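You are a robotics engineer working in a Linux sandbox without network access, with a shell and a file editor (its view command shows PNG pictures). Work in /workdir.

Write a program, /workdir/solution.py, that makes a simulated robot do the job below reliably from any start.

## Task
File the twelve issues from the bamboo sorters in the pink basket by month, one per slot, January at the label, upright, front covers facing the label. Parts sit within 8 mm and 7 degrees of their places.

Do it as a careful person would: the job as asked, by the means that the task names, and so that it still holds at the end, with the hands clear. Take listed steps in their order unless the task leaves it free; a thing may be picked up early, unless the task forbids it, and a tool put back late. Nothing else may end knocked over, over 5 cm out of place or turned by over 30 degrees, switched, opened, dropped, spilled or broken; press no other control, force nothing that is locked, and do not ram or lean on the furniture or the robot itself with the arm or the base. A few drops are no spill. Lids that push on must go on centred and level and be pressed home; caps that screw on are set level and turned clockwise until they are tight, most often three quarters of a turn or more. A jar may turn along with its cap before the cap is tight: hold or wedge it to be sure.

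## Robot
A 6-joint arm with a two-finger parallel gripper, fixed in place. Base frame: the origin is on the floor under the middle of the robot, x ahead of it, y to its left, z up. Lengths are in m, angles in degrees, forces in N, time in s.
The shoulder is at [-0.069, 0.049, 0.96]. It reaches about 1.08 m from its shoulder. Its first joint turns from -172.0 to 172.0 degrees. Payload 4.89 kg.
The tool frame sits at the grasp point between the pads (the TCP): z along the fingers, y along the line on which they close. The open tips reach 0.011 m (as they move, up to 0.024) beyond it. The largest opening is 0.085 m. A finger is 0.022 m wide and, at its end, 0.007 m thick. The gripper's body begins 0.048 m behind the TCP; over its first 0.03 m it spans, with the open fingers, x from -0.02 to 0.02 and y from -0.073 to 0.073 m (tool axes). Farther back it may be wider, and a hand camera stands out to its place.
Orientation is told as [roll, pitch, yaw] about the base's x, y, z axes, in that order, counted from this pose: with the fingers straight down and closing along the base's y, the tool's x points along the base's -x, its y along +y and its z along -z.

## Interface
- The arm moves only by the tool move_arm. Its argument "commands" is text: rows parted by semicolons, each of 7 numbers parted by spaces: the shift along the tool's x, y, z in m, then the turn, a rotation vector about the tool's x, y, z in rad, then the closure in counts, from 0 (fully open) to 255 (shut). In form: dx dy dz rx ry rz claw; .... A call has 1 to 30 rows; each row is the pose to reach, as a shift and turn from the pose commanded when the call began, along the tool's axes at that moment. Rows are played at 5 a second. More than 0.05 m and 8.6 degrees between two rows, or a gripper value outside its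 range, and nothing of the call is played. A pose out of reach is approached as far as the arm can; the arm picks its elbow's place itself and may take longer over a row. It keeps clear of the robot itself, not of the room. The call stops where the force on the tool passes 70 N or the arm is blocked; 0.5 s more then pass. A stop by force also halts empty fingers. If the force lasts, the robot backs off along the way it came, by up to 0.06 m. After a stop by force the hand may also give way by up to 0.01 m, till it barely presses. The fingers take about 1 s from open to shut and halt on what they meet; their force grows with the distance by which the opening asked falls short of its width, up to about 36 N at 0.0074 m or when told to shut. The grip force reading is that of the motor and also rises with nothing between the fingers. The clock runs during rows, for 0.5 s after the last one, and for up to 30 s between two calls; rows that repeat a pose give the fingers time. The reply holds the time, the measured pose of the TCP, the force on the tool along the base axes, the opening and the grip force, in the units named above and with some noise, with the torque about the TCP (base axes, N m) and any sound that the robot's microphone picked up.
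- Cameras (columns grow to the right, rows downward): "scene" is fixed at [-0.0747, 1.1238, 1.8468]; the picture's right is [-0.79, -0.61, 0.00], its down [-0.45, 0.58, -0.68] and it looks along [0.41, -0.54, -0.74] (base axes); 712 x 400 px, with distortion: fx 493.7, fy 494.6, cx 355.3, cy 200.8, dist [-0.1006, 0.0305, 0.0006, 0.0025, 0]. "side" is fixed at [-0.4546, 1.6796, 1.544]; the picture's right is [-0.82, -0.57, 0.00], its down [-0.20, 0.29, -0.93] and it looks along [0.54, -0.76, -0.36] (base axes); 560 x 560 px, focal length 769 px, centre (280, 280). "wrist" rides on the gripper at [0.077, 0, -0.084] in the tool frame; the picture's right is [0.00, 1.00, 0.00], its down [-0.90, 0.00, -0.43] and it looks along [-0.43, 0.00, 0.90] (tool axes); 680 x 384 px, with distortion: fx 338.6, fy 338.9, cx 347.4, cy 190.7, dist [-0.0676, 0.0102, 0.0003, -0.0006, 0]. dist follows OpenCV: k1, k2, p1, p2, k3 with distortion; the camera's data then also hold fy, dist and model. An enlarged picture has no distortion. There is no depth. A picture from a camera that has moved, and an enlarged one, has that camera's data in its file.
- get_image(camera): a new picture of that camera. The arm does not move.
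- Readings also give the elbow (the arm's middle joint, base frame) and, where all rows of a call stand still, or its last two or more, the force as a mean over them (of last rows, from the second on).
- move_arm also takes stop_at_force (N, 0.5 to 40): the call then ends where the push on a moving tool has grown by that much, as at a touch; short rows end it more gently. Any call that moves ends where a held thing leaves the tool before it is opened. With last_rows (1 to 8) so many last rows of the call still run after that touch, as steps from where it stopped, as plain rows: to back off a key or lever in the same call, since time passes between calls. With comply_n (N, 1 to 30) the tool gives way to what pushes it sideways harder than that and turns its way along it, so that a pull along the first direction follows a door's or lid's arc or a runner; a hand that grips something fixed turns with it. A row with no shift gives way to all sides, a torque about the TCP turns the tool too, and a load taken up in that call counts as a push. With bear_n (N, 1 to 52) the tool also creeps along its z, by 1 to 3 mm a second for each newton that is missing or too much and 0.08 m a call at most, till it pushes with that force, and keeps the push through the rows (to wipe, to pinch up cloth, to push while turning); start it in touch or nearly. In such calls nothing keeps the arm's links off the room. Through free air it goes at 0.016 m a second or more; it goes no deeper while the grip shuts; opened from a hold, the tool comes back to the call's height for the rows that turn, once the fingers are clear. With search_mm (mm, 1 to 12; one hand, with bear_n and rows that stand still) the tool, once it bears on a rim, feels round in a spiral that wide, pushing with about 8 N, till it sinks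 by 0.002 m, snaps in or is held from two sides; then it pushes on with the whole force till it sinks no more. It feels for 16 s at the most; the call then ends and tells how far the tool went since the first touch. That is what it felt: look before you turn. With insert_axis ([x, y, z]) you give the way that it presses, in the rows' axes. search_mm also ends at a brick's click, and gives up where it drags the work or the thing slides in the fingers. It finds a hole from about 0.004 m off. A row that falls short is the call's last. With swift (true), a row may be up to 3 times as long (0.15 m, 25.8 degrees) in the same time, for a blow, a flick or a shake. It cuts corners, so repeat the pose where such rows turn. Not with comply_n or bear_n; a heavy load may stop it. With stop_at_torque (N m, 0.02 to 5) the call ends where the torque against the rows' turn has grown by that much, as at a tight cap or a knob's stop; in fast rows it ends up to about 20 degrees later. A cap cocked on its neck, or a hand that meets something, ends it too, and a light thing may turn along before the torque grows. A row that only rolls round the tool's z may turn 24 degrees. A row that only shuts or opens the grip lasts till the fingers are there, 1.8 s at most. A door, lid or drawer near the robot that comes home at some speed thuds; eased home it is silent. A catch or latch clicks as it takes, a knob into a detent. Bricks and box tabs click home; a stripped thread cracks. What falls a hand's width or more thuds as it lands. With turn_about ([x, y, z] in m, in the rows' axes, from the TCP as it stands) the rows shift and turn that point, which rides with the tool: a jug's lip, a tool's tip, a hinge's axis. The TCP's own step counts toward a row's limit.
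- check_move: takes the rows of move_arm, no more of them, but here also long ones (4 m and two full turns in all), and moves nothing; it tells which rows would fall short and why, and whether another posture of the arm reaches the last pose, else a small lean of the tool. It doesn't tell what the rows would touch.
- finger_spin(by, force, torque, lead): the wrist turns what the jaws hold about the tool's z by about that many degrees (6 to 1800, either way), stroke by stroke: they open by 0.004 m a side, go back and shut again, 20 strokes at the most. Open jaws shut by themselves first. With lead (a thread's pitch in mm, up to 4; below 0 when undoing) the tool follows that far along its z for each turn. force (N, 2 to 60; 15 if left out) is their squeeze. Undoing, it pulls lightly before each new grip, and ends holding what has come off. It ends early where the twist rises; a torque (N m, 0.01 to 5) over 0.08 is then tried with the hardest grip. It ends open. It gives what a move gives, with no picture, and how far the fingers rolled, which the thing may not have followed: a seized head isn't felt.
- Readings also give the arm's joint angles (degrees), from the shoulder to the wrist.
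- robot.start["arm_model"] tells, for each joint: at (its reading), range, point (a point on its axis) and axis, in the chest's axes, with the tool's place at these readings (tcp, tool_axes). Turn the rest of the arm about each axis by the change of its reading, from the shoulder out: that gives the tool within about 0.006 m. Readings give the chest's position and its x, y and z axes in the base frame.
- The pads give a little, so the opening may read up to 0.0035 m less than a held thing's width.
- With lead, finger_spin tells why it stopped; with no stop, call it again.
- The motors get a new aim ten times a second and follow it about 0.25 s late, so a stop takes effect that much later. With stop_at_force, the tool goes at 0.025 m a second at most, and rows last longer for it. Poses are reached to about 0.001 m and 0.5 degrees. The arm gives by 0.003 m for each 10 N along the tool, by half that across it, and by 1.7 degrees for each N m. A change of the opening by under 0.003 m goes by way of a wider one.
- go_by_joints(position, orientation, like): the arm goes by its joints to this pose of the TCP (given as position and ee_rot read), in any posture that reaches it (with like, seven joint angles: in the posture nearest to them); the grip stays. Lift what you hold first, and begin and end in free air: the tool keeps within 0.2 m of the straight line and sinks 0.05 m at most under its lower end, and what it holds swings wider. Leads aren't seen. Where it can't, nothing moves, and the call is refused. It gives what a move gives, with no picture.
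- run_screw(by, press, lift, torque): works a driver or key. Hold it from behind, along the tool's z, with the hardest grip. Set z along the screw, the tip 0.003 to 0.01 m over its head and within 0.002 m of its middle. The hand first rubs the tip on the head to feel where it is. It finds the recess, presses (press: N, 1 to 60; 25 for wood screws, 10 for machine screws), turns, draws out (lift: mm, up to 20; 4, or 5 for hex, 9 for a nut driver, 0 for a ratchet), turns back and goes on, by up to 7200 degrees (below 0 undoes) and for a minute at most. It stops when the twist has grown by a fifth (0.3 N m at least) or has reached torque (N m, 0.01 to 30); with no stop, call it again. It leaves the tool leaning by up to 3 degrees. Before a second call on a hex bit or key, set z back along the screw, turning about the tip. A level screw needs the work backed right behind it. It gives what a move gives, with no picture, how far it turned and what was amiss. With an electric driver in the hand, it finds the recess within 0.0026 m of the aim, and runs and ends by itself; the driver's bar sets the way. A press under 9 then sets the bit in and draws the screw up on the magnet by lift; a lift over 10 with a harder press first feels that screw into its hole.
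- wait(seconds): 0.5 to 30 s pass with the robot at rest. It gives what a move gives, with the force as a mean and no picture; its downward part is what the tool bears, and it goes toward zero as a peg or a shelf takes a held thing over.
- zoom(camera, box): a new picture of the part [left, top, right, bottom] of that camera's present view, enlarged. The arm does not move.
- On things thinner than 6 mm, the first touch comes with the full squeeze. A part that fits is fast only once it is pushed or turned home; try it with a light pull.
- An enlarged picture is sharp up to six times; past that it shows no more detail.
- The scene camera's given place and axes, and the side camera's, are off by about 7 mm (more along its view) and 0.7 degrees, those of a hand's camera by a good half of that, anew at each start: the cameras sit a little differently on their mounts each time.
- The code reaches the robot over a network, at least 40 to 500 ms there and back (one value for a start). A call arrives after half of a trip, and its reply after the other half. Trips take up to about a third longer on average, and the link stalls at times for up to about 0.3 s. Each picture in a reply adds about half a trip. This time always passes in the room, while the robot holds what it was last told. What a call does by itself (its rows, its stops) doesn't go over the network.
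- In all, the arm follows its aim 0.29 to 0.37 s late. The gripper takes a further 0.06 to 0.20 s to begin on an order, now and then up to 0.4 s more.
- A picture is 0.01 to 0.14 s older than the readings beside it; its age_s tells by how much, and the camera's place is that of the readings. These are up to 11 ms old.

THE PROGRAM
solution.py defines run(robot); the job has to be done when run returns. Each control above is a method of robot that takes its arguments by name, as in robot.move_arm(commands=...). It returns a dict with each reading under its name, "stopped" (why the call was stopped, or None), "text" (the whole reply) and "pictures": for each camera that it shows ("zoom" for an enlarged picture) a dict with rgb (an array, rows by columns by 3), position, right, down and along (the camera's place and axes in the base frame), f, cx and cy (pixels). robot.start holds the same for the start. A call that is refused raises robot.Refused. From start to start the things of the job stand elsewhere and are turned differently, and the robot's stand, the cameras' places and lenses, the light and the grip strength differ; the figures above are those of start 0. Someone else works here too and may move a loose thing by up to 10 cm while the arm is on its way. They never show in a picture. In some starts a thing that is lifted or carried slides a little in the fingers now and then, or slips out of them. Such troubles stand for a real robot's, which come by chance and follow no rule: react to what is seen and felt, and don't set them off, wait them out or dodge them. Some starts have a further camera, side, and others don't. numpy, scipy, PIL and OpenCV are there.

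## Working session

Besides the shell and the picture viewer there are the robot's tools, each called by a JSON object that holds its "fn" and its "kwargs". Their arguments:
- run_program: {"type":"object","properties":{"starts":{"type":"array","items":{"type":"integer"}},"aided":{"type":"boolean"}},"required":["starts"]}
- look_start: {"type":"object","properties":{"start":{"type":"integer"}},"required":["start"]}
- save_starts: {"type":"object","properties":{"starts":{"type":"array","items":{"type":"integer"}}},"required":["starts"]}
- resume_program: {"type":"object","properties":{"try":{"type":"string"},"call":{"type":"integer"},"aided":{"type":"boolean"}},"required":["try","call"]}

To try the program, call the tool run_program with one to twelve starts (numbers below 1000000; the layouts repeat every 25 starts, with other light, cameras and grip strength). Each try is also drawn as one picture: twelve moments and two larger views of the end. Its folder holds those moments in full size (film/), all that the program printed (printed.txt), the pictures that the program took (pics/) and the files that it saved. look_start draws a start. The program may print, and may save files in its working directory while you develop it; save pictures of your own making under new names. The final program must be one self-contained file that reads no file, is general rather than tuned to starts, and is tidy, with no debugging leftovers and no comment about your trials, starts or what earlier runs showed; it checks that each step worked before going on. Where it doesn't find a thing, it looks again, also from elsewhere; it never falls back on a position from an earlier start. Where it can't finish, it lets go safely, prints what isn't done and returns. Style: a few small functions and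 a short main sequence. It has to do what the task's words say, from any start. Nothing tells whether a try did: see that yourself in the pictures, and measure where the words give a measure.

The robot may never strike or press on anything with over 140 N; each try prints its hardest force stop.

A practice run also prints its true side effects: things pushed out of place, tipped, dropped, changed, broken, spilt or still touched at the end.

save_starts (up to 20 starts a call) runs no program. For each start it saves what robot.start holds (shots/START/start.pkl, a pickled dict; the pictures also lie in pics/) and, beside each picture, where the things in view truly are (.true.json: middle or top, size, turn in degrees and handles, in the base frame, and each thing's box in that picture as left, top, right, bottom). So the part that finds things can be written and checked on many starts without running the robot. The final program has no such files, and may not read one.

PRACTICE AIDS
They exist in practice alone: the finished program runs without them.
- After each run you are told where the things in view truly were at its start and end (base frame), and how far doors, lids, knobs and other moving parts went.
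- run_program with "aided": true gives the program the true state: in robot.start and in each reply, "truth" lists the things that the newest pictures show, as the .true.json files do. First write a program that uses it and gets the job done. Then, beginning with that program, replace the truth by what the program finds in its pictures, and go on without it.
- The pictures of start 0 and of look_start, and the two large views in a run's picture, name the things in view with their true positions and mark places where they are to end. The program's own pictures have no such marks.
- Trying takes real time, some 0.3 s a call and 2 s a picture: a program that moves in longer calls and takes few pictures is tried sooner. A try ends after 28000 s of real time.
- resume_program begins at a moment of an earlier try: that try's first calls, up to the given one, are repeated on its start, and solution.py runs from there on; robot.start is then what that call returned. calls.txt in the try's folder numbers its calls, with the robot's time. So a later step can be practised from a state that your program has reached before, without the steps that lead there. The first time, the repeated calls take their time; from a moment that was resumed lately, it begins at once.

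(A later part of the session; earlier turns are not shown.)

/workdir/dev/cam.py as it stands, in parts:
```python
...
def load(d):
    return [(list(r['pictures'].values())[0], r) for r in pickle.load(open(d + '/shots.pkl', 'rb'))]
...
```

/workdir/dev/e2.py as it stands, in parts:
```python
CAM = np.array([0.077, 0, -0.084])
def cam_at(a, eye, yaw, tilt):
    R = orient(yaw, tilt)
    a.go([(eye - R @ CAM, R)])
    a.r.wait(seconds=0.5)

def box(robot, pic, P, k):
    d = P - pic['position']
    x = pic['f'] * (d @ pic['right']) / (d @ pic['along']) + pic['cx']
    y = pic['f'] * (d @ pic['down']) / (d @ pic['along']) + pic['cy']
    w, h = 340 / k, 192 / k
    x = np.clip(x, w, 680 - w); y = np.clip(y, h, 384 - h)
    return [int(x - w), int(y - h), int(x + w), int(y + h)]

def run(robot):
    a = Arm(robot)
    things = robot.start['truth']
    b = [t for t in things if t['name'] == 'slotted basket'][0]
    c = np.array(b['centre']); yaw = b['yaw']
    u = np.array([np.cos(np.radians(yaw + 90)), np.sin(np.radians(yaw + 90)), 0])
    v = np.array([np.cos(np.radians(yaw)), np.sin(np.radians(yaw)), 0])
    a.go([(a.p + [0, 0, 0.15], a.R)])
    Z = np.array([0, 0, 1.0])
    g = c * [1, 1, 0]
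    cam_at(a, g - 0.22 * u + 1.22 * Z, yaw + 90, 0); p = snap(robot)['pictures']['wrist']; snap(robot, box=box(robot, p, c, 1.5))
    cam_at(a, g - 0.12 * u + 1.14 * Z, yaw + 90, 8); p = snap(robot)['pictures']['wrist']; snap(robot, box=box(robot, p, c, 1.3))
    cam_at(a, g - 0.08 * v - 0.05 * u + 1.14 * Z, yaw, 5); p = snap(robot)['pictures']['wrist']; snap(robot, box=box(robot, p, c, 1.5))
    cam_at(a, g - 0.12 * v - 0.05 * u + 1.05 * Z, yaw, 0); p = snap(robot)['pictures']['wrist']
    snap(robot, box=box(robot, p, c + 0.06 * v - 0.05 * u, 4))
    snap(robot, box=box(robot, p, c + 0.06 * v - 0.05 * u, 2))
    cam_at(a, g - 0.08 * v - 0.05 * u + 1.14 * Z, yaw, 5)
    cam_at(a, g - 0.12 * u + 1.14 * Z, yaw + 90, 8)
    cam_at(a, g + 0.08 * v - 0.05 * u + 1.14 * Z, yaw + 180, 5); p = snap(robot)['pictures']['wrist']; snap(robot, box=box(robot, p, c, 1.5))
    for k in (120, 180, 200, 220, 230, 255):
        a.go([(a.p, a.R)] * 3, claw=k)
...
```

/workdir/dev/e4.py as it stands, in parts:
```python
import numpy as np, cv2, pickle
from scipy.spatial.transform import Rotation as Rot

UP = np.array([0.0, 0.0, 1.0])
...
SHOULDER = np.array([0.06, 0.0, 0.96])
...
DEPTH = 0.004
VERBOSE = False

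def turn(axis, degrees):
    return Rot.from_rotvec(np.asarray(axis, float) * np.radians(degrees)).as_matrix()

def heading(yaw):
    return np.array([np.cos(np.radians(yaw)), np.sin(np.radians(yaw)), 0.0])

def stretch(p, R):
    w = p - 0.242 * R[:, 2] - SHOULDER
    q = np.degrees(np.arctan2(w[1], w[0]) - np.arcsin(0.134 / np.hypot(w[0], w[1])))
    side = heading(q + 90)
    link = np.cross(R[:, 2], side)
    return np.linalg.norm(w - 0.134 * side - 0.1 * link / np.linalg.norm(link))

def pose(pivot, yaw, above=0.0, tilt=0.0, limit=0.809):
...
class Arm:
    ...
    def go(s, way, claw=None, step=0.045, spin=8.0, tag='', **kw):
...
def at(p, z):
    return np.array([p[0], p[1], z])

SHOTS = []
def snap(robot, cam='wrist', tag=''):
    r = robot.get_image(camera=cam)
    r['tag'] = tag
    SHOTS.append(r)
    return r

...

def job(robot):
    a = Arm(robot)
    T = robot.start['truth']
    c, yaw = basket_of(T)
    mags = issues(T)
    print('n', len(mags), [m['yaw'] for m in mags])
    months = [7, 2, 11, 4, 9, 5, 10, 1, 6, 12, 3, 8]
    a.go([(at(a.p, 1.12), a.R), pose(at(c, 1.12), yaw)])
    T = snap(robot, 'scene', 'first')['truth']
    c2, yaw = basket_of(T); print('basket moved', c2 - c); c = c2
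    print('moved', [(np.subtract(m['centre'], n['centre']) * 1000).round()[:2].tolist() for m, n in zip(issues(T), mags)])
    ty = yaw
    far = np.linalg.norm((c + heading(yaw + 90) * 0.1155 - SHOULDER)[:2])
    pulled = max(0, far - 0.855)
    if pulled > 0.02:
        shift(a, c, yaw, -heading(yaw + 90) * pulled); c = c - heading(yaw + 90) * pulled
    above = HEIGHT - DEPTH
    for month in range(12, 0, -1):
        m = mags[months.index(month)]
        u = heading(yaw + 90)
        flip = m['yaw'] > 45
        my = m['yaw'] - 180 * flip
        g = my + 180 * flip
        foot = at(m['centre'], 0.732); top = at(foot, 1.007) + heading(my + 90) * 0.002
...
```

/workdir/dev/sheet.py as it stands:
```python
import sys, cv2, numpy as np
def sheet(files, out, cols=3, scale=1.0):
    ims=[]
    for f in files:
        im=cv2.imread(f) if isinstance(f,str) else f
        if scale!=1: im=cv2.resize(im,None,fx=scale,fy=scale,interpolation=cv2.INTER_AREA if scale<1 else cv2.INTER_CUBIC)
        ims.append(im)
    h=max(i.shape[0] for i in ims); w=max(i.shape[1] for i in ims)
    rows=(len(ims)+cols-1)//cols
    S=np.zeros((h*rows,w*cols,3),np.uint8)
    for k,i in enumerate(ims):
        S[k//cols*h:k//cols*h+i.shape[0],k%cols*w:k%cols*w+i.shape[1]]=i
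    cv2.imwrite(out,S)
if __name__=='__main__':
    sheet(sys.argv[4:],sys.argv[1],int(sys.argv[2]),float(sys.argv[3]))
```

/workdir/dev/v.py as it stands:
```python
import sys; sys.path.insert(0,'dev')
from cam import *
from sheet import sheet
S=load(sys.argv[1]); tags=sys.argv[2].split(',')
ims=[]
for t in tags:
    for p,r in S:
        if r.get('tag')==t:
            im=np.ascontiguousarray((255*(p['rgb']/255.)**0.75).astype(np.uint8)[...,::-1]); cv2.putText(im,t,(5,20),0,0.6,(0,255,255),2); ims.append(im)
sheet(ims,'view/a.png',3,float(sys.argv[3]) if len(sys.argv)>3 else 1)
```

```bash
cd /workdir; python3 - <<'E'
s=open('dev/e4.py').read()
s=s.replace("import numpy as np, cv2, pickle\n","import numpy as np, cv2, pickle, builtins\nLOG = open('log.txt', 'w')\ndef print(*a, **k):\n    builtins.print(*a, file=LOG, flush=True, **k)\n    if any(w in str(a[0]) for w in ('LOST', 'MOVED')): builtins.print(str(a)[:300])\n")
s=s.replace("def job(robot):", '''CAM = np.array([0.077, 0, -0.084])
def view(a, eye, yaw, tilt, tag, zoom=None, k=2):
    p, R = pose(eye, yaw, 0, tilt, 9)
    axis = np.cross(eye - SHOULDER, UP); axis /= np.linalg.norm(axis)
    for lean in np.arange(0, 45, 0.5):
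        R2 = turn(axis, lean) @ R
        if stretch(eye - R2 @ CAM, R2) < 0.805: break
    a.go([(eye - R2 @ CAM, R2)] * 3, claw=0)
    r = snap(a.r, tag=tag); r['pose'] = a.last['position'], a.last['ee_rot']
    if zoom is not None:
        pic = r['pictures']['wrist']
        d = zoom - pic['position']
        x = pic['f'] * (d @ pic['right']) / (d @ pic['along']) + pic['cx']
        y = pic['f'] * (d @ pic['down']) / (d @ pic['along']) + pic['cy']
        w, h = 340 / k, 192 / k
        x = np.clip(x, w, 680 - w); y = np.clip(y, h, 384 - h)
        r = a.r.zoom(camera='wrist', box=[int(x - w), int(y - h), int(x + w), int(y + h)]); r['tag'] = tag + ' zoom'; SHOTS.append(r)

def survey(a, c, yaw, mags):
    u, v = heading(yaw + 90), heading(yaw)
    view(a, at(c - 0.1 * u, 1.24), yaw + 90, 0, 'cal0')
    view(a, at(c - 0.05 * u - 0.08 * v, 1.16), yaw, 5, 'cal1')
    view(a, at(c - 0.33 * u, 1.05), yaw + 90, -25, 'label')
    view(a, at(c - 0.05 * u + 0.08 * v, 1.16), yaw + 180, 5, 'cal2')
    for k, side in enumerate((-1, 1)):
        view(a, at(c - 0.30 * u + side * 0.29 * v, 1.33), yaw + 90, -5, 'wide%d' % k)
        view(a, at(c - 0.17 * u + side * 0.29 * v, 1.30), yaw + 90, 0, 'wider%d' % k)
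        for j in (1, 4):
            m = mags[6 * k + j]; my = m['yaw'] % 180 - 180
            top = at(m['centre'], 1.0)
            view(a, top - 0.125 * heading(my + 90) + 0.19 * UP, my + 90, -8, 'read%d' % (6 * k + j), top, 1.6)
    a.go([(at(a.p, 1.15), a.R), pose(at(c, 1.12), yaw)])

def job(robot):''')
s=s.replace("    a.go([(at(a.p, 1.12), a.R), pose(at(c, 1.12), yaw)])\n","    SHOTS.append(dict(robot.start, tag='start'))\n    a.go([(at(a.p, 1.15), a.R)])\n    survey(a, c, yaw, mags)\n")
s=s.replace("        ty = yaw\n        if pulled","        ty = yaw\n        if month in (12, 9, 6, 3, 1) or BACKS:\n            a.go([pose(at(a.p, 1.05), yaw)]); ty = yaw + 90\n            view(a, at(slot, 1.18) - 0.15 * u, ty, -12, 'filed %d' % month, at(slot, 0.99), 1.6)\n        if pulled")
s=s.replace("VERBOSE = False","VERBOSE = False\nBACKS = False")
open('dev/e5.py','w').write(s)
E
cp dev/e5.py solution.py
```

```text
(no output)
```

{"fn": "run_program", "kwargs": {"starts": [6,7,9,10,11,25,26,27,28,29,30,33], "aided": true}}

```text
start 6: the program ran to its end; ended at 325 s after 164 calls; force stops 0; side effects: none; picture: runs/008_start6/film.png
truly, at the start (base frame, m): slotted basket middle [0.583, 0.526, 0.769], turned -48.0 degrees; monthly issue middle [0.309, 0.655, 0.87], turned -36.0 degrees; monthly issue middle [0.331, 0.681, 0.87], turned -36.0 degrees; monthly issue middle [0.351, 0.709, 0.87], turned 144.0 degrees; monthly issue middle [0.368, 0.738, 0.87], turned 144.0 degrees; monthly issue middle [0.393, 0.762, 0.87], turned -36.0 degrees; monthly issue middle [0.41, 0.792, 0.87], turned -36.0 degrees; monthly issue middle [0.692, 0.246, 0.87], turned -45.0 degrees; monthly issue middle [0.716, 0.27, 0.87], turned -45.0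 degrees; monthly issue middle [0.744, 0.29, 0.87], turned 135.0 degrees; monthly issue middle [0.768, 0.314, 0.87], turned -45.0 degrees; monthly issue middle [0.792, 0.338, 0.87], turned -45.0 degrees; monthly issue middle [0.814, 0.364, 0.87], turned -45.0 degrees; bamboo sorter middle [0.752, 0.302, 0.757], turned -45.0 degrees
truly, at the end (base frame, m): slotted basket middle [0.583, 0.526, 0.769], turned -48.0 degrees; monthly issue middle [0.591, 0.533, 0.866], turned -48.0 degrees; monthly issue middle [0.515, 0.465, 0.867], turned -48.0 degrees; monthly issue middle [0.654, 0.589, 0.866], turned -48.0 degrees; monthly issue middle [0.547, 0.493, 0.866], turned -48.0 degrees; monthly issue middle [0.625, 0.563, 0.867], turned -48.0 degrees; monthly issue middle [0.561, 0.504, 0.866], turned -48.0 degrees; monthly issue middle [0.638, 0.575, 0.866], turned -48.0 degrees; monthly issue middle [0.497, 0.449, 0.866], turned -48.0 degrees; monthly issue middle [0.578, 0.522, 0.866], turned -48.0 degrees; monthly issue middle [0.669, 0.603, 0.866], turned -48.0 degrees; monthly issue middle [0.527, 0.475, 0.867], turned -48.0 degrees; monthly issue middle [0.608, 0.549, 0.867], turned -48.0 degrees
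truly, parts that move: parcel scale tare button slides from 0 (shut) to 2 (open) mm: -0 at the start, -0 to -0 on the way, -0 at the end; front half of issue eighteen turns from 0 (shut) to 178 (open) degrees: -0 at the start, -0 to -0 on the way, -0 at the end

start 7: the program ran to its end; ended at 336 s after 164 calls; force stops 0; side effects: none; picture: runs/008_start7/film.png
truly, at the start (base frame, m): slotted basket middle [0.483, 0.512, 0.769], turned -44.0 degrees; monthly issue middle [0.201, 0.622, 0.87], turned -49.0 degrees; monthly issue middle [0.229, 0.642, 0.87], turned -49.0 degrees; monthly issue middle [0.254, 0.664, 0.87], turned 131.0 degrees; monthly issue middle [0.278, 0.689, 0.87], turned 131.0 degrees; monthly issue middle [0.308, 0.706, 0.87], turned -49.0 degrees; monthly issue middle [0.332, 0.731, 0.87], turned -49.0 degrees; monthly issue middle [0.58, 0.239, 0.87], turned -44.0 degrees; monthly issue middle [0.604, 0.263, 0.87], turned -44.0 degrees; monthly issue middle [0.632, 0.284, 0.87], turned 136.0 degrees; monthly issue middle [0.655, 0.308, 0.87], turned -44.0 degrees; monthly issue middle [0.679, 0.332, 0.87], turned -44.0 degrees; monthly issue middle [0.701, 0.359, 0.87], turned -44.0 degrees; bamboo sorter middle [0.27, 0.678, 0.757], turned -49.0 degrees
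truly, at the end (base frame, m): slotted basket middle [0.483, 0.512, 0.769], turned -44.0 degrees; monthly issue middle [0.492, 0.522, 0.867], turned -44.0 degrees; monthly issue middle [0.417, 0.444, 0.866], turned -44.0 degrees; monthly issue middle [0.549, 0.58, 0.866], turned -44.0 degrees; monthly issue middle [0.448, 0.477, 0.866], turned -44.0 degrees; monthly issue middle [0.522, 0.553, 0.866], turned -44.0 degrees; monthly issue middle [0.464, 0.491, 0.867], turned -44.0 degrees; monthly issue middle [0.534, 0.565, 0.866], turned -44.0 degrees; monthly issue middle [0.403, 0.429, 0.866], turned -44.0 degrees; monthly issue middle [0.475, 0.505, 0.866], turned -44.0 degrees; monthly issue middle [0.566, 0.597, 0.867], turned -44.0 degrees; monthly issue middle [0.434, 0.462, 0.867], turned -44.0 degrees; monthly issue middle [0.503, 0.533, 0.867], turned -44.0 degrees
truly, parts that move: parcel scale tare button slides from 0 (shut) to 2 (open) mm: -0 at the start, -0 to -0 on the way, -0 at the end; front half of issue eighteen turns from 0 (shut) to 178 (open) degrees: -0 at the start, -0 to -0 on the way, -0 at the end

start 9: the program ran to its end; ended at 121 s after 71 calls; force stops 0; side effects: none; picture: runs/008_start9/film.png
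truly, at the start (base frame, m): slotted basket middle [0.61, 0.499, 0.769], turned -47.0 degrees; monthly issue middle [0.349, 0.615, 0.87], turned -45.0 degrees; monthly issue middle [0.375, 0.637, 0.87], turned -45.0 degrees; monthly issue middle [0.399, 0.661, 0.87], turned 135.0 degrees; monthly issue middle [0.421, 0.687, 0.87], turned 135.0 degrees; monthly issue middle [0.449, 0.707, 0.87], turned -45.0 degrees; monthly issue middle [0.471, 0.733, 0.87], turned -45.0 degrees; monthly issue middle [0.733, 0.236, 0.87], turned -49.0 degrees; monthly issue middle [0.759, 0.258, 0.87], turned -49.0 degrees; monthly issue middle [0.788, 0.275, 0.87], turned 131.0 degrees; monthly issue middle [0.814, 0.298, 0.87], turned -49.0 degrees; monthly issue middle [0.84, 0.32, 0.87], turned -49.0 degrees; monthly issue middle [0.864, 0.344, 0.87], turned -49.0 degrees
truly, at the end (base frame, m): slotted basket middle [0.61, 0.499, 0.769], turned -47.0 degrees; monthly issue middle [0.349, 0.615, 0.87], turned -45.0 degrees; monthly issue middle [0.375, 0.637, 0.87], turned -45.0 degrees; monthly issue middle [0.68, 0.566, 0.867], turned -47.0 degrees; monthly issue middle [0.421, 0.687, 0.87], turned 135.0 degrees; monthly issue middle [0.448, 0.706, 0.869], turned -45.0 degrees; monthly issue middle [0.471, 0.733, 0.87], turned -45.0 degrees; monthly issue middle [0.663, 0.548, 0.866], turned -47.0 degrees; monthly issue middle [0.759, 0.258, 0.87], turned -49.0 degrees; monthly issue middle [0.789, 0.275, 0.87], turned 131.0 degrees; monthly issue middle [0.695, 0.578, 0.866], turned -47.0 degrees; monthly issue middle [0.84, 0.32, 0.87], turned -49.0 degrees; monthly issue middle [0.864, 0.344, 0.87], turned -49.0 degrees; bamboo sorter middle [0.414, 0.675, 0.757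], turned -45.0 degrees
truly, parts that move: parcel scale tare button slides from 0 (shut) to 2 (open) mm: -0 at the start, -0 to -0 on the way, -0 at the end; front half of issue eighteen turns from 0 (shut) to 178 (open) degrees: -0 at the start, -0 to -0 on the way, -0 at the end
('LOST', [{'name': 'monthly issue', 'centre': [0.448, 0.706, 0.869], 'size': [0.205, 0.005, 0.275], 'yaw': -45.0, 'tilt': 3, 'foot_top_z': [0.732, 1.007]}])

start 10: the program ran to its end; ended at 397 s after 164 calls; force stops 0; side effects: none; picture: runs/008_start10/film.png
truly, at the start (base frame, m): slotted basket middle [0.545, 0.577, 0.769], turned -37.0 degrees; monthly issue middle [0.228, 0.662, 0.87], turned -45.0 degrees; monthly issue middle [0.254, 0.684, 0.87], turned -45.0 degrees; monthly issue middle [0.278, 0.708, 0.87], turned 135.0 degrees; monthly issue middle [0.3, 0.734, 0.87], turned 135.0 degrees; monthly issue middle [0.328, 0.754, 0.87], turned -45.0 degrees; monthly issue middle [0.35, 0.78, 0.87], turned -45.0 degrees; monthly issue middle [0.648, 0.258, 0.87], turned -43.0 degrees; monthly issue middle [0.671, 0.283, 0.87], turned -43.0 degrees; monthly issue middle [0.698, 0.304, 0.87], turned 137.0 degrees; monthly issue middle [0.721, 0.329, 0.87], turned -43.0 degrees; monthly issue middle [0.744, 0.354, 0.87], turned -43.0 degrees; monthly issue middle [0.765, 0.381, 0.87], turned -43.0 degrees
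truly, at the end (base frame, m): slotted basket middle [0.545, 0.577, 0.769], turned -37.0 degrees; monthly issue middle [0.553, 0.588, 0.866], turned -37.0 degrees; monthly issue middle [0.49, 0.504, 0.867], turned -37.0 degrees; monthly issue middle [0.603, 0.655, 0.867], turned -37.0 degrees; monthly issue middle [0.514, 0.538, 0.867], turned -37.0 degrees; monthly issue middle [0.577, 0.619, 0.866], turned -37.0 degrees; monthly issue middle [0.525, 0.552, 0.866], turned -37.0 degrees; monthly issue middle [0.591, 0.639, 0.866], turned -37.0 degrees; monthly issue middle [0.475, 0.485, 0.866], turned -37.0 degrees; monthly issue middle [0.538, 0.569, 0.866], turned -37.0 degrees; monthly issue middle [0.614, 0.669, 0.866], turned -37.0 degrees; monthly issue middle [0.502, 0.522, 0.866], turned -37.0 degrees; monthly issue middle [0.562, 0.6, 0.867], turned -37.0 degrees
truly, parts that move: front half of issue eighteen turns from 0 (shut) to 178 (open) degrees: -0 at the start, -0 to -0 on the way, -0 at the end; parcel scale tare button slides from 0 (shut) to 2 (open) mm: -0 at the start, -0 to -0 on the way, -0 at the end

start 11: the program ran to its end; ended at 362 s after 164 calls; force stops 0; side effects: none; picture: runs/008_start11/film.png
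truly, at the start (base frame, m): slotted basket middle [0.508, 0.569, 0.769], turned -42.0 degrees; monthly issue middle [0.201, 0.694, 0.87], turned -39.0 degrees; monthly issue middle [0.225, 0.719, 0.87], turned -39.0 degrees; monthly issue middle [0.246, 0.745, 0.87], turned 141.0 degrees; monthly issue middle [0.265, 0.773, 0.87], turned 141.0 degrees; monthly issue middle [0.291, 0.796, 0.87], turned -39.0 degrees; monthly issue middle [0.311, 0.824, 0.87], turned -39.0 degrees; monthly issue middle [0.608, 0.278, 0.87], turned -43.0 degrees; monthly issue middle [0.632, 0.303, 0.87], turned -43.0 degrees; monthly issue middle [0.659, 0.324, 0.87], turned 137.0 degrees; monthly issue middle [0.683, 0.349, 0.87], turned -43.0 degrees; monthly issue middle [0.706, 0.373, 0.87], turned -43.0 degrees; monthly issue middle [0.727, 0.4, 0.87], turned -43.0 degrees
truly, at the end (base frame, m): slotted basket middle [0.508, 0.569, 0.769], turned -42.0 degrees; monthly issue middle [0.517, 0.579, 0.867], turned -42.0 degrees; monthly issue middle [0.446, 0.501, 0.867], turned -42.0 degrees; monthly issue middle [0.573, 0.641, 0.867], turned -42.0 degrees; monthly issue middle [0.475, 0.532, 0.866], turned -42.0 degrees; monthly issue middle [0.543, 0.608, 0.866], turned -42.0 degrees; monthly issue middle [0.487, 0.546, 0.866], turned -42.0 degrees; monthly issue middle [0.56, 0.626, 0.866], turned -42.0 degrees; monthly issue middle [0.431, 0.482, 0.866], turned -42.0 degrees; monthly issue middle [0.501, 0.561, 0.866], turned -42.0 degrees; monthly issue middle [0.586, 0.655, 0.866], turned -42.0 degrees; monthly issue middle [0.459, 0.515, 0.866], turned -42.0 degrees; monthly issue middle [0.529, 0.592, 0.866], turned -42.0 degrees
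truly, parts that move: front half of issue eighteen turns from 0 (shut) to 178 (open) degrees: -0 at the start, -0 to -0 on the way, -0 at the end; parcel scale tare button slides from 0 (shut) to 2 (open) mm: -0 at the start, -0 to -0 on the way, -0 at the end

start 25: the program ran to its end; ended at 402 s after 164 calls; force stops 0; side effects: none; picture: runs/008_start25/film.png
truly, at the start (base frame, m): slotted basket middle [0.552, 0.54, 0.769], turned -42.0 degrees; monthly issue middle [0.234, 0.66, 0.87], turned -41.0 degrees; monthly issue middle [0.258, 0.683, 0.87], turned -41.0 degrees; monthly issue middle [0.281, 0.709, 0.87], turned 139.0 degrees; monthly issue middle [0.301, 0.736, 0.87], turned 139.0 degrees; monthly issue middle [0.328, 0.758, 0.87], turned -41.0 degrees; monthly issue middle [0.348, 0.786, 0.87], turned -41.0 degrees; monthly issue middle [0.628, 0.243, 0.87], turned -49.0 degrees; monthly issue middle [0.654, 0.265, 0.87], turned -49.0 degrees; monthly issue middle [0.684, 0.283, 0.87], turned 131.0 degrees; monthly issue middle [0.709, 0.306, 0.87], turned -49.0 degrees; monthly issue middle [0.735, 0.328, 0.87], turned -49.0 degrees; monthly issue middle [0.759, 0.352, 0.87], turned -49.0 degrees; bamboo sorter middle [0.294, 0.724, 0.757], turned -41.0 degrees
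truly, at the end (base frame, m): slotted basket middle [0.552, 0.54, 0.769], turned -42.0 degrees; monthly issue middle [0.557, 0.546, 0.867], turned -42.0 degrees; monthly issue middle [0.487, 0.467, 0.867], turned -42.0 degrees; monthly issue middle [0.613, 0.608, 0.866], turned -42.0 degrees; monthly issue middle [0.52, 0.502, 0.866], turned -42.0 degrees; monthly issue middle [0.587, 0.579, 0.866], turned -42.0 degrees; monthly issue middle [0.53, 0.517, 0.866], turned -42.0 degrees; monthly issue middle [0.603, 0.596, 0.867], turned -42.0 degrees; monthly issue middle [0.475, 0.453, 0.866], turned -42.0 degrees; monthly issue middle [0.542, 0.535, 0.866], turned -42.0 degrees; monthly issue middle [0.632, 0.628, 0.866], turned -42.0 degrees; monthly issue middle [0.502, 0.485, 0.866], turned -42.0 degrees; monthly issue middle [0.572, 0.564, 0.866], turned -42.0 degrees
truly, parts that move: parcel scale tare button slides from 0 (shut) to 2 (open) mm: -0 at the start, -0 to -0 on the way, -0 at the end; front half of issue eighteen turns from 0 (shut) to 178 (open) degrees: -0 at the start, -0 to -0 on the way, -0 at the end

start 26: the program ran to its end; ended at 414 s after 176 calls; force stops 0; side effects: none; picture: runs/008_start26/film.png
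truly, at the start (base frame, m): slotted basket middle [0.598, 0.541, 0.769], turned -48.0 degrees; monthly issue middle [0.312, 0.653, 0.87], turned -40.0 degrees; monthly issue middle [0.337, 0.677, 0.87], turned -40.0 degrees; monthly issue middle [0.358, 0.703, 0.87], turned 140.0 degrees; monthly issue middle [0.378, 0.731, 0.87], turned 140.0 degrees; monthly issue middle [0.405, 0.753, 0.87], turned -40.0 degrees; monthly issue middle [0.424, 0.781, 0.87], turned -40.0 degrees; monthly issue middle [0.72, 0.252, 0.87], turned -36.0 degrees; monthly issue middle [0.74, 0.279, 0.87], turned -36.0 degrees; monthly issue middle [0.764, 0.303, 0.87], turned 144.0 degrees; monthly issue middle [0.784, 0.331, 0.87], turned -36.0 degrees; monthly issue middle [0.804, 0.359, 0.87], turned -36.0 degrees; monthly issue middle [0.821, 0.388, 0.87], turned -36.0 degrees
truly, at the end (base frame, m): slotted basket middle [0.596, 0.54, 0.769], turned -48.0 degrees; monthly issue middle [0.604, 0.547, 0.866], turned -48.0 degrees; monthly issue middle [0.525, 0.477, 0.866], turned -48.0 degrees; monthly issue middle [0.669, 0.605, 0.867], turned -48.0 degrees; monthly issue middle [0.559, 0.508, 0.866], turned -48.0 degrees; monthly issue middle [0.635, 0.575, 0.866], turned -48.0 degrees; monthly issue middle [0.576, 0.52, 0.866], turned -48.0 degrees; monthly issue middle [0.652, 0.593, 0.866], turned -48.0 degrees; monthly issue middle [0.508, 0.461, 0.867], turned -48.0 degrees; monthly issue middle [0.589, 0.532, 0.866], turned -48.0 degrees; monthly issue middle [0.685, 0.62, 0.866], turned -48.0 degrees; monthly issue middle [0.544, 0.494, 0.866], turned -48.0 degrees; monthly issue middle [0.619, 0.561, 0.866], turned -48.0 degrees
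truly, parts that move: front half of issue eighteen turns from 0 (shut) to 178 (open) degrees: -0 at the start, -0 to -0 on the way, -0 at the end; parcel scale tare button slides from 0 (shut) to 2 (open) mm: -0 at the start, -0 to -0 on the way, -0 at the end

start 27: the program ran to its end; ended at 322 s after 148 calls; force stops 0; side effects: none; picture: runs/008_start27/film.png
truly, at the start (base frame, m): slotted basket middle [0.54, 0.514, 0.769], turned -46.0 degrees; monthly issue middle [0.256, 0.636, 0.87], turned -50.0 degrees; monthly issue middle [0.284, 0.655, 0.87], turned -50.0 degrees; monthly issue middle [0.31, 0.677, 0.87], turned 130.0 degrees; monthly issue middle [0.334, 0.702, 0.87], turned 130.0 degrees; monthly issue middle [0.363, 0.719, 0.87], turned -50.0 degrees; monthly issue middle [0.387, 0.743, 0.87], turned -50.0 degrees; monthly issue middle [0.674, 0.219, 0.87], turned -43.0 degrees; monthly issue middle [0.697, 0.244, 0.87], turned -43.0 degrees; monthly issue middle [0.724, 0.265, 0.87], turned 137.0 degrees; monthly issue middle [0.747, 0.29, 0.87], turned -43.0 degrees; monthly issue middle [0.77, 0.315, 0.87], turned -43.0 degrees; monthly issue middle [0.791, 0.342, 0.87], turned -43.0 degrees; bamboo sorter middle [0.731, 0.277, 0.757], turned -43.0 degrees
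truly, at the end (base frame, m): slotted basket middle [0.54, 0.514, 0.769], turned -46.0 degrees; monthly issue middle [0.547, 0.522, 0.866], turned -46.0 degrees; monthly issue middle [0.282, 0.656, 0.869], turned -50.0 degrees; monthly issue middle [0.613, 0.579, 0.867], turned -46.0 degrees; monthly issue middle [0.502, 0.478, 0.866], turned -46.0 degrees; monthly issue middle [0.578, 0.55, 0.866], turned -46.0 degrees; monthly issue middle [0.517, 0.493, 0.866], turned -46.0 degrees; monthly issue middle [0.591, 0.563, 0.867], turned -46.0 degrees; monthly issue middle [0.697, 0.244, 0.87], turned -43.0 degrees; monthly issue middle [0.533, 0.507, 0.866], turned -46.0 degrees; monthly issue middle [0.62, 0.593, 0.866], turned -46.0 degrees; monthly issue middle [0.488, 0.463, 0.866], turned -46.0 degrees; monthly issue middle [0.565, 0.538, 0.866], turned -46.0 degrees; bamboo sorter middle [0.325, 0.691, 0.757], turned -50.0 degrees
truly, parts that move: parcel scale tare button slides from 0 (shut) to 2 (open) mm: -0 at the start, -0 to -0 on the way, -0 at the end; front half of issue eighteen turns from 0 (shut) to 178 (open) degrees: -0 at the start, -0 to -0 on the way, -0 at the end
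('LOST', [])

start 28: the program ran to its end; ended at 354 s after 164 calls; force stops 0; side effects: none; picture: runs/008_start28/film.png
truly, at the start (base frame, m): slotted basket middle [0.605, 0.478, 0.769], turned -46.0 degrees; monthly issue middle [0.303, 0.593, 0.87], turned -50.0 degrees; monthly issue middle [0.331, 0.613, 0.87], turned -50.0 degrees; monthly issue middle [0.357, 0.634, 0.87], turned 130.0 degrees; monthly issue middle [0.381, 0.658, 0.87], turned 130.0 degrees; monthly issue middle [0.411, 0.676, 0.87], turned -50.0 degrees; monthly issue middle [0.435, 0.7, 0.87], turned -50.0 degrees; monthly issue middle [0.702, 0.177, 0.87], turned -39.0 degrees; monthly issue middle [0.724, 0.203, 0.87], turned -39.0 degrees; monthly issue middle [0.75, 0.225, 0.87], turned 141.0 degrees; monthly issue middle [0.771, 0.252, 0.87], turned -39.0 degrees; monthly issue middle [0.793, 0.278, 0.87], turned -39.0 degrees; monthly issue middle [0.812, 0.306, 0.87], turned -39.0 degrees; bamboo sorter middle [0.373, 0.647, 0.757], turned -50.0 degrees
truly, at the end (base frame, m): slotted basket middle [0.605, 0.478, 0.769], turned -46.0 degrees; monthly issue middle [0.614, 0.488, 0.867], turned -46.0 degrees; monthly issue middle [0.54, 0.414, 0.866], turned -46.0 degrees; monthly issue middle [0.674, 0.543, 0.866], turned -46.0 degrees; monthly issue middle [0.568, 0.445, 0.867], turned -46.0 degrees; monthly issue middle [0.645, 0.517, 0.866], turned -46.0 degrees; monthly issue middle [0.584, 0.458, 0.867], turned -46.0 degrees; monthly issue middle [0.661, 0.532, 0.866], turned -46.0 degrees; monthly issue middle [0.522, 0.397, 0.866], turned -46.0 degrees; monthly issue middle [0.598, 0.475, 0.866], turned -46.0 degrees; monthly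 issue middle [0.688, 0.559, 0.866], turned -46.0 degrees; monthly issue middle [0.553, 0.43, 0.866], turned -46.0 degrees; monthly issue middle [0.63, 0.503, 0.866], turned -46.0 degrees
truly, parts that move: front half of issue eighteen turns from 0 (shut) to 178 (open) degrees: -0 at the start, -0 to -0 on the way, -0 at the end; parcel scale tare button slides from 0 (shut) to 2 (open) mm: -0 at the start, -0 to -0 on the way, -0 at the end

start 29: the program ran to its end; ended at 409 s after 176 calls; force stops 0; side effects: none; picture: runs/008_start29/film.png
truly, at the start (base frame, m): slotted basket middle [0.664, 0.527, 0.769], turned -46.0 degrees; monthly issue middle [0.349, 0.615, 0.87], turned -45.0 degrees; monthly issue middle [0.375, 0.637, 0.87], turned -45.0 degrees; monthly issue middle [0.399, 0.661, 0.87], turned 135.0 degrees; monthly issue middle [0.421, 0.687, 0.87], turned 135.0 degrees; monthly issue middle [0.45, 0.706, 0.87], turned -45.0 degrees; monthly issue middle [0.472, 0.733, 0.87], turned -45.0 degrees; monthly issue middle [0.761, 0.209, 0.87], turned -35.0 degrees; monthly issue middle [0.781, 0.237, 0.87], turned -35.0 degrees; monthly issue middle [0.805, 0.261, 0.87], turned 145.0 degrees; monthly issue middle [0.825, 0.289, 0.87], turned -35.0 degrees; monthly issue middle [0.844, 0.317, 0.87], turned -35.0 degrees; monthly issue middle [0.861, 0.347, 0.87], turned -35.0 degrees; bamboo sorter middle [0.414, 0.675, 0.757], turned -45.0 degrees
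truly, at the end (base frame, m): slotted basket middle [0.664, 0.521, 0.769], turned -46.0 degrees; monthly issue middle [0.674, 0.53, 0.867], turned -46.0 degrees; monthly issue middle [0.598, 0.457, 0.866], turned -46.0 degrees; monthly issue middle [0.733, 0.589, 0.866], turned -46.0 degrees; monthly issue middle [0.628, 0.487, 0.866], turned -46.0 degrees; monthly issue middle [0.703, 0.559, 0.867], turned -46.0 degrees; monthly issue middle [0.643, 0.501, 0.866], turned -46.0 degrees; monthly issue middle [0.718, 0.574, 0.867], turned -46.0 degrees; monthly issue middle [0.58, 0.441, 0.866], turned -46.0 degrees; monthly issue middle [0.657, 0.517, 0.866], turned -46.0 degrees; monthly issue middle [0.747, 0.6, 0.866], turned -46.0 degrees; monthly issue middle [0.613, 0.472, 0.866], turned -46.0 degrees; monthly issue middle [0.688, 0.545, 0.866], turned -46.0 degrees
truly, parts that move: parcel scale tare button slides from 0 (shut) to 2 (open) mm: -0 at the start, -0 to -0 on the way, -0 at the end; front half of issue eighteen turns from 0 (shut) to 178 (open) degrees: -0 at the start, -0 to -0 on the way, -0 at the end
('   BASKET MOVED', array([-0.00157045, -0.00404118,  0.        ]), 0.0)

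start 30: the program ran to its end; ended at 59 s after 39 calls; force stops 0; side effects: none; picture: runs/008_start30/film.png
truly, at the start (base frame, m): slotted basket middle [0.443, 0.552, 0.769], turned -50.0 degrees; monthly issue middle [0.162, 0.66, 0.87], turned -42.0 degrees; monthly issue middle [0.187, 0.683, 0.87], turned -42.0 degrees; monthly issue middle [0.21, 0.708, 0.87], turned 138.0 degrees; monthly issue middle [0.231, 0.735, 0.87], turned 138.0 degrees; monthly issue middle [0.258, 0.756, 0.87], turned -42.0 degrees; monthly issue middle [0.279, 0.783, 0.87], turned -42.0 degrees; monthly issue middle [0.589, 0.231, 0.87], turned -40.0 degrees; monthly issue middle [0.611, 0.258, 0.87], turned -40.0 degrees; monthly issue middle [0.637, 0.28, 0.87], turned 140.0 degrees; monthly issue middle [0.659, 0.306, 0.87], turned -40.0 degrees; monthly issue middle [0.681, 0.332, 0.87], turned -40.0 degrees; monthly issue middle [0.701, 0.36, 0.87], turned -40.0 degrees; bamboo sorter middle [0.224, 0.723, 0.757], turned -42.0 degrees
truly, at the end (base frame, m): slotted basket middle [0.443, 0.552, 0.769], turned -50.0 degrees; monthly issue middle [0.162, 0.66, 0.87], turned -42.0 degrees; monthly issue middle [0.187, 0.683, 0.87], turned -42.0 degrees; monthly issue middle [0.21, 0.708, 0.87], turned 138.0 degrees; monthly issue middle [0.231, 0.735, 0.87], turned 138.0 degrees; monthly issue middle [0.258, 0.756, 0.87], turned -42.0 degrees; monthly issue middle [0.279, 0.783, 0.87], turned -42.0 degrees; monthly issue middle [0.589, 0.231, 0.87], turned -40.0 degrees; monthly issue middle [0.611, 0.258, 0.87], turned -40.0 degrees; monthly issue middle [0.637, 0.28, 0.87], turned 140.0 degrees; monthly issue middle [0.506, 0.596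, 0.866], turned -50.0 degrees; monthly issue middle [0.681, 0.332, 0.87], turned -40.0 degrees; monthly issue middle [0.701, 0.36, 0.87], turned -40.0 degrees
truly, parts that move: parcel scale tare button slides from 0 (shut) to 2 (open) mm: -0 at the start, -0 to -0 on the way, -0 at the end
('LOST', [])

start 33: the program ran to its end; ended at 372 s after 176 calls; force stops 0; side effects: none; picture: runs/008_start33/film.png
truly, at the start (base frame, m): slotted basket middle [0.57, 0.599, 0.769], turned -43.0 degrees; monthly issue middle [0.278, 0.686, 0.87], turned -45.0 degrees; monthly issue middle [0.304, 0.708, 0.87], turned -45.0 degrees; monthly issue middle [0.328, 0.732, 0.87], turned 135.0 degrees; monthly issue middle [0.35, 0.758, 0.87], turned 135.0 degrees; monthly issue middle [0.379, 0.778, 0.87], turned -45.0 degrees; monthly issue middle [0.401, 0.804, 0.87], turned -45.0 degrees; monthly issue middle [0.663, 0.318, 0.87], turned -65.0 degrees; monthly issue middle [0.694, 0.333, 0.87], turned -65.0 degrees; monthly issue middle [0.728, 0.342, 0.87], turned 115.0 degrees; monthly issue middle [0.758, 0.356, 0.87], turned -65.0 degrees; monthly issue middle [0.789, 0.371, 0.87], turned -65.0 degrees; monthly issue middle [0.818, 0.388, 0.87], turned -65.0 degrees
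truly, at the end (base frame, m): slotted basket middle [0.568, 0.597, 0.769], turned -43.0 degrees; monthly issue middle [0.578, 0.606, 0.866], turned -43.0 degrees; monthly issue middle [0.504, 0.526, 0.866], turned -43.0 degrees; monthly issue middle [0.635, 0.668, 0.866], turned -43.0 degrees; monthly issue middle [0.532, 0.558, 0.866], turned -43.0 degrees; monthly issue middle [0.601, 0.634, 0.867], turned -43.0 degrees; monthly issue middle [0.547, 0.572, 0.866], turned -43.0 degrees; monthly issue middle [0.62, 0.653, 0.866], turned -43.0 degrees; monthly issue middle [0.489, 0.511, 0.866], turned -43.0 degrees; monthly issue middle [0.561, 0.589, 0.866], turned -43.0 degrees; monthly issue middle [0.649, 0.683, 0.867], turned -43.0 degrees; monthly issue middle [0.518, 0.542, 0.866], turned -43.0 degrees; monthly issue middle [0.589, 0.619, 0.866], turned -43.0 degrees
truly, parts that move: parcel scale tare button slides from 0 (shut) to 2 (open) mm: -0 at the start, -0 to -0 on the way, -0 at the end; front half of issue eighteen turns from 0 (shut) to 178 (open) degrees: -0 at the start, -0 to -0 on the way, -0 at the end
```

```bash
cd /workdir; for d in runs/008*; do echo $d $(grep -h "basket moved" $d/log.txt) "z:" $(grep "in hand" $d/log.txt | python3 -c "
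import sys,re
for l in sys.stdin:
    x=[float(v) for v in re.search(r'\[(.*?)\]',l).group(1).split()]
    print('%.0f/%.0f'%(x[0],x[2]-133.5),end=' ')
"); grep -h "^moved" $d/log.txt | grep -v "^moved \[\(\[-\?0.0, -\?0.0\],\? \?\)*\]$"; done
```

```text
runs/008_start10 basket moved [0. 0. 0.] z: 0/0 -0/1 0/-1 1/0 1/-0 -0/0 0/-1 0/0 1/-0 0/-0 -0/-1 -0/-0
runs/008_start11 basket moved [0. 0. 0.] z: -1/-0 1/1 0/-1 -0/0 -1/-0 1/-0 -0/-0 0/0 -1/-0 -0/-1 1/-0 -1/0
runs/008_start25 basket moved [0. 0. 0.] z: -2/-1 -0/-0 -1/-0 -0/2 1/0 -1/-1 -1/0 1/-1 -1/1 1/0 1/-1 0/0
runs/008_start26 basket moved [0. 0. 0.] z: 1/0 -0/-0 2/1 1/6 -1/1 -0/-2 -2/0 -1/3 -0/0 -1/0 -0/1 -0/4
runs/008_start27 basket moved [0. 0. 0.] z: 3/5 -2/1 1/1 1/2 1/0 -0/2 -0/5 1/0 0/1 -1/-1
runs/008_start28 basket moved [0. 0. 0.] z: -0/-0 -0/6 0/6 1/1 0/0 -0/-0 1/1 -1/0 0/1 1/1 -1/-0 -2/1
runs/008_start29 basket moved [0. 0. 0.] z: 0/4 1/1 1/-0 -1/1 1/-1 -0/2 1/-0 -2/1 1/2 2/5 -2/2 -2/-3
runs/008_start30 basket moved [0. 0. 0.] z:
runs/008_start33 basket moved [0. 0. 0.] z: -1/-1 -1/-1 -0/0 0/1 -0/-1 -1/-1 -0/-0 -1/-1 0/-1 -0/0 -0/-1 -1/0
runs/008_start6 basket moved [0. 0. 0.] z: -0/-0 -1/-0 -0/0 -0/0 1/1 1/0 0/-0 -1/0 -0/1 0/0 0/-1 0/1
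runs/008_start7 basket moved [0. 0. 0.] z: -1/-0 -0/0 -0/1 0/0 -0/0 1/0 1/0 -1/-0 1/1 0/-1 0/-0 -1/0
runs/008_start9 basket moved [0. 0. 0.] z: -0/-2 1/1 -0/1
```

```bash
cd /workdir; for s in 9 27 30; do tail -4 runs/008_start$s/log.txt | cut -c1-420; tail -6 runs/008_start$s/calls.txt | tr '\n' ';'; echo; echo; done; grep -h STOP runs/008*/log.txt | grep -v carry | sed 's/the force on the tool.*got//' | cut -c1-200; python3 dev/sheet.py view/a.png 3 0.8 $(for s in 9 27 30; do ls runs/008_start$s/pics/*scene.png | tail -1; done) $(for s in 9 27 30; do ls runs/008_start$s/pics/*wrist.png | tail -1; done)
```

```text
   in hand [ -0.5  -0.3 134.2] -47.0 0 [0.83, 1.105] [-0.3, 0.0, -47.1] 0.0047 30.3
MONTH 9 112.0 [0.449, 0.707, 0.87] -45.0 moved [0. 0. 0.] 0.0
  STOP carry stopped in row 8: the held thing left the tool; the commanded pose is now the measured one | aim [0.6484 0.5348 1.101 ] at [0.4486, 0.7046, 1.1366] [-0.4, -0.9, 0.4] [0.04, -0.04, 0.01] 0.0
LOST [{'name': 'monthly issue', 'centre': [0.448, 0.706, 0.869], 'size': [0.205, 0.005, 0.275], 'yaw': -45.0, 'tilt': 3, 'foot_top_z': [0.732, 1.007]}]
66 115.2 s move_arm;67 116.7 s move_arm;68 119.0 s move_arm;69 120.6 s wait;70 120.6 s get_image;71 120.7 s get_image;

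   in hand [-7.000e-01  1.000e-01  1.322e+02] -46.0 0 [0.832, 1.107] [-0.1, 0.1, -46.0] 0.0048 26.8
MONTH 2 312.8 [0.284, 0.655, 0.87] -50.0 moved [ 2.  3. -1.] 0.0
  STOP carry stopped in row 8: the held thing left the tool; the commanded pose is now the measured one | aim [0.472  0.4484 1.101 ] at [0.2854, 0.6567, 1.128] [-0.4, 0.0, -2.3] [-0.04, 0.01, 0.0] 0.0
LOST []
143 315.5 s move_arm;144 317.2 s move_arm;145 319.4 s move_arm;146 321.2 s wait;147 321.4 s get_image;148 321.9 s get_image;

moved [[0.0, 0.0], [0.0, 0.0], [0.0, 0.0], [0.0, 0.0], [0.0, 0.0], [0.0, 0.0], [0.0, 0.0], [0.0, 0.0], [0.0, 0.0], [0.0, 0.0], [0.0, 0.0], [0.0, 0.0]]
MONTH 12 45.9 [0.659, 0.306, 0.87] -40.0 moved [0. 0. 0.] 0.0
  STOP carry stopped in row 29: the held thing left the tool; the commanded pose is now the measured one | aim [0.5315 0.6262 1.101 ] at [0.5058, 0.6041, 1.1321] [0.1, -0.3, 2.6] [0.08, -0.07, 0.02] 0.0
LOST []
34 49.3 s move_arm;35 50.7 s move_arm;36 57.1 s move_arm;37 58.8 s wait;38 59.0 s get_image;39 59.3 s get_image;

  STOP insert stopped in row 15:  | aim [0.5513 0.5854 1.    ] at [0.5515, 0.5856, 1.0221] [-0.3, 0.4, 0.4] [0.02, -0.03, -0.03] 0.0044
  STOP insert stopped in row 15:  | aim [0.545  0.5322 1.    ] at [0.5449, 0.533, 1.0222] [0.3, -0.3, 0.4] [0.03, -0.04, 0.0] 0.0046
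  STOP insert stopped in row 17:  | aim [0.635  0.5751 1.    ] at [0.6358, 0.5749, 1.0067] [0.4, -0.4, 0.5] [-0.02, 0.02, 0.01] 0.0047
  STOP insert stopped in row 17:  | aim [0.5726 0.5189 1.    ] at [0.5729, 0.5183, 1.003] [0.5, -1.0, -2.3] [0.0, -0.03, -0.01] 0.0047
  STOP insert stopped in row 17:  | aim [0.5102 0.4627 1.    ] at [0.51, 0.4635, 1.0045] [-0.6, 1.1, 0.0] [-0.02, -0.03, -0.02] 0.0048
  STOP insert stopped in row 17:  | aim [0.5324 0.5067 1.    ] at [0.5333, 0.5075, 1.0042] [0.1, -0.3, 0.7] [-0.04, -0.1, 0.0] 0.0048
  STOP insert stopped in row 17:  | aim [0.673  0.5436 1.    ] at [0.6731, 0.5435, 1.0063] [0.2, -0.1, 0.7] [0.02, 0.0, -0.02] 0.005
  STOP insert stopped in row 17:  | aim [0.6579 0.5291 1.    ] at [0.6577, 0.5287, 1.0065] [-0.1, -0.1, 0.7] [0.06, -0.01, 0.02] 0.0051
  STOP insert stopped in row 17:  | aim [0.7041 0.5622 1.    ] at [0.7036, 0.5618, 1.0045] [1.1, 0.3, 0.7] [0.07, 0.03, 0.01] 0.0047
  STOP insert stopped in row 17:  | aim [0.6111 0.4699 1.    ] at [0.6113, 0.4709, 1.0053] [-0.4, -0.1, -0.4] [-0.01, -0.01, -0.03] 0.005
  STOP insert stopped in row 10: the held thing left the tool; the commanded pose is now the measured one | aim [0.6945 0.5778 1.    ] at [0.6919, 0.5759, 1.0424] [-0.1, -1.0, 0.3] [0.01, -0.08, 0.0] 
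  STOP insert stopped in row 15:  | aim [0.6791 0.5634 1.    ] at [0.6787, 0.5623, 1.022] [-0.6, -1.0, -0.1] [0.03, -0.03, 0.0] 0.0048
```

View /workdir/view/a.png

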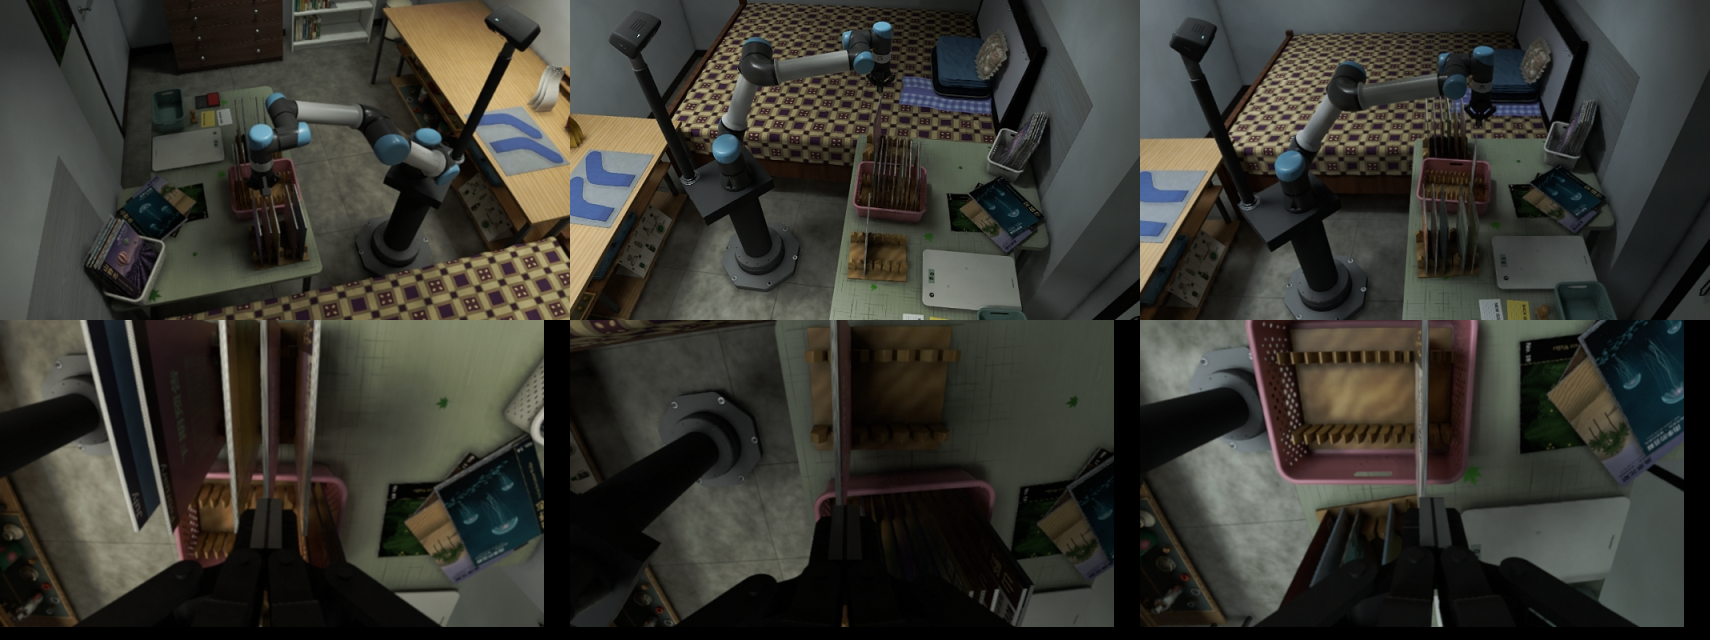

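```bash
cd /workdir; sed -i 's/\*\*0.75/**0.7/' dev/v.py; python3 dev/v.py runs/008_start27 "cal0,cal1,label,wide0,wider1,read1 zoom,read4 zoom,read10 zoom,filed 6 zoom" 0.9; python3 - <<'E'
import sys; sys.path.insert(0,'dev')
from cam import *
import glob
for d in sorted(glob.glob('runs/008*')):
    S=load(d); D={r.get('tag'):p for p,r in S}
    im=D['cal0']['rgb']; print(d, im.reshape(-1,3).mean(0).round(), D['cal0']['f'], D['cal0']['dist'], 'noise', np.median(np.abs(cv2.Laplacian(im[...,1].astype(np.float32),-1))).round(1))
E
```

```text
runs/008_start10 [54. 50. 43.] 338.6 [-0.0676  0.0102  0.0003 -0.0006  0.    ] noise 3.0
runs/008_start11 [39. 40. 35.] 338.6 [-0.0676  0.0102  0.0003 -0.0006  0.    ] noise 3.0
runs/008_start25 [39. 41. 37.] 338.6 [-0.0676  0.0102  0.0003 -0.0006  0.    ] noise 3.0
runs/008_start26 [51. 49. 41.] 338.6 [-0.0676  0.0102  0.0003 -0.0006  0.    ] noise 3.0
runs/008_start27 [29. 27. 22.] 338.6 [-0.0676  0.0102  0.0003 -0.0006  0.    ] noise 3.0
runs/008_start28 [57. 55. 46.] 338.6 [-0.0676  0.0102  0.0003 -0.0006  0.    ] noise 3.0
runs/008_start29 [48. 47. 43.] 338.6 [-0.0676  0.0102  0.0003 -0.0006  0.    ] noise 4.0
runs/008_start30 [56. 54. 47.] 338.6 [-0.0676  0.0102  0.0003 -0.0006  0.    ] noise 3.0
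runs/008_start33 [44. 38. 30.] 338.6 [-0.0676  0.0102  0.0003 -0.0006  0.    ] noise 4.0
runs/008_start6 [55. 49. 37.] 338.6 [-0.0676  0.0102  0.0003 -0.0006  0.    ] noise 4.0
runs/008_start7 [56. 52. 44.] 338.6 [-0.0676  0.0102  0.0003 -0.0006  0.    ] noise 4.0
runs/008_start9 [61. 55. 44.] 338.6 [-0.0676  0.0102  0.0003 -0.0006  0.    ] noise 3.0
```

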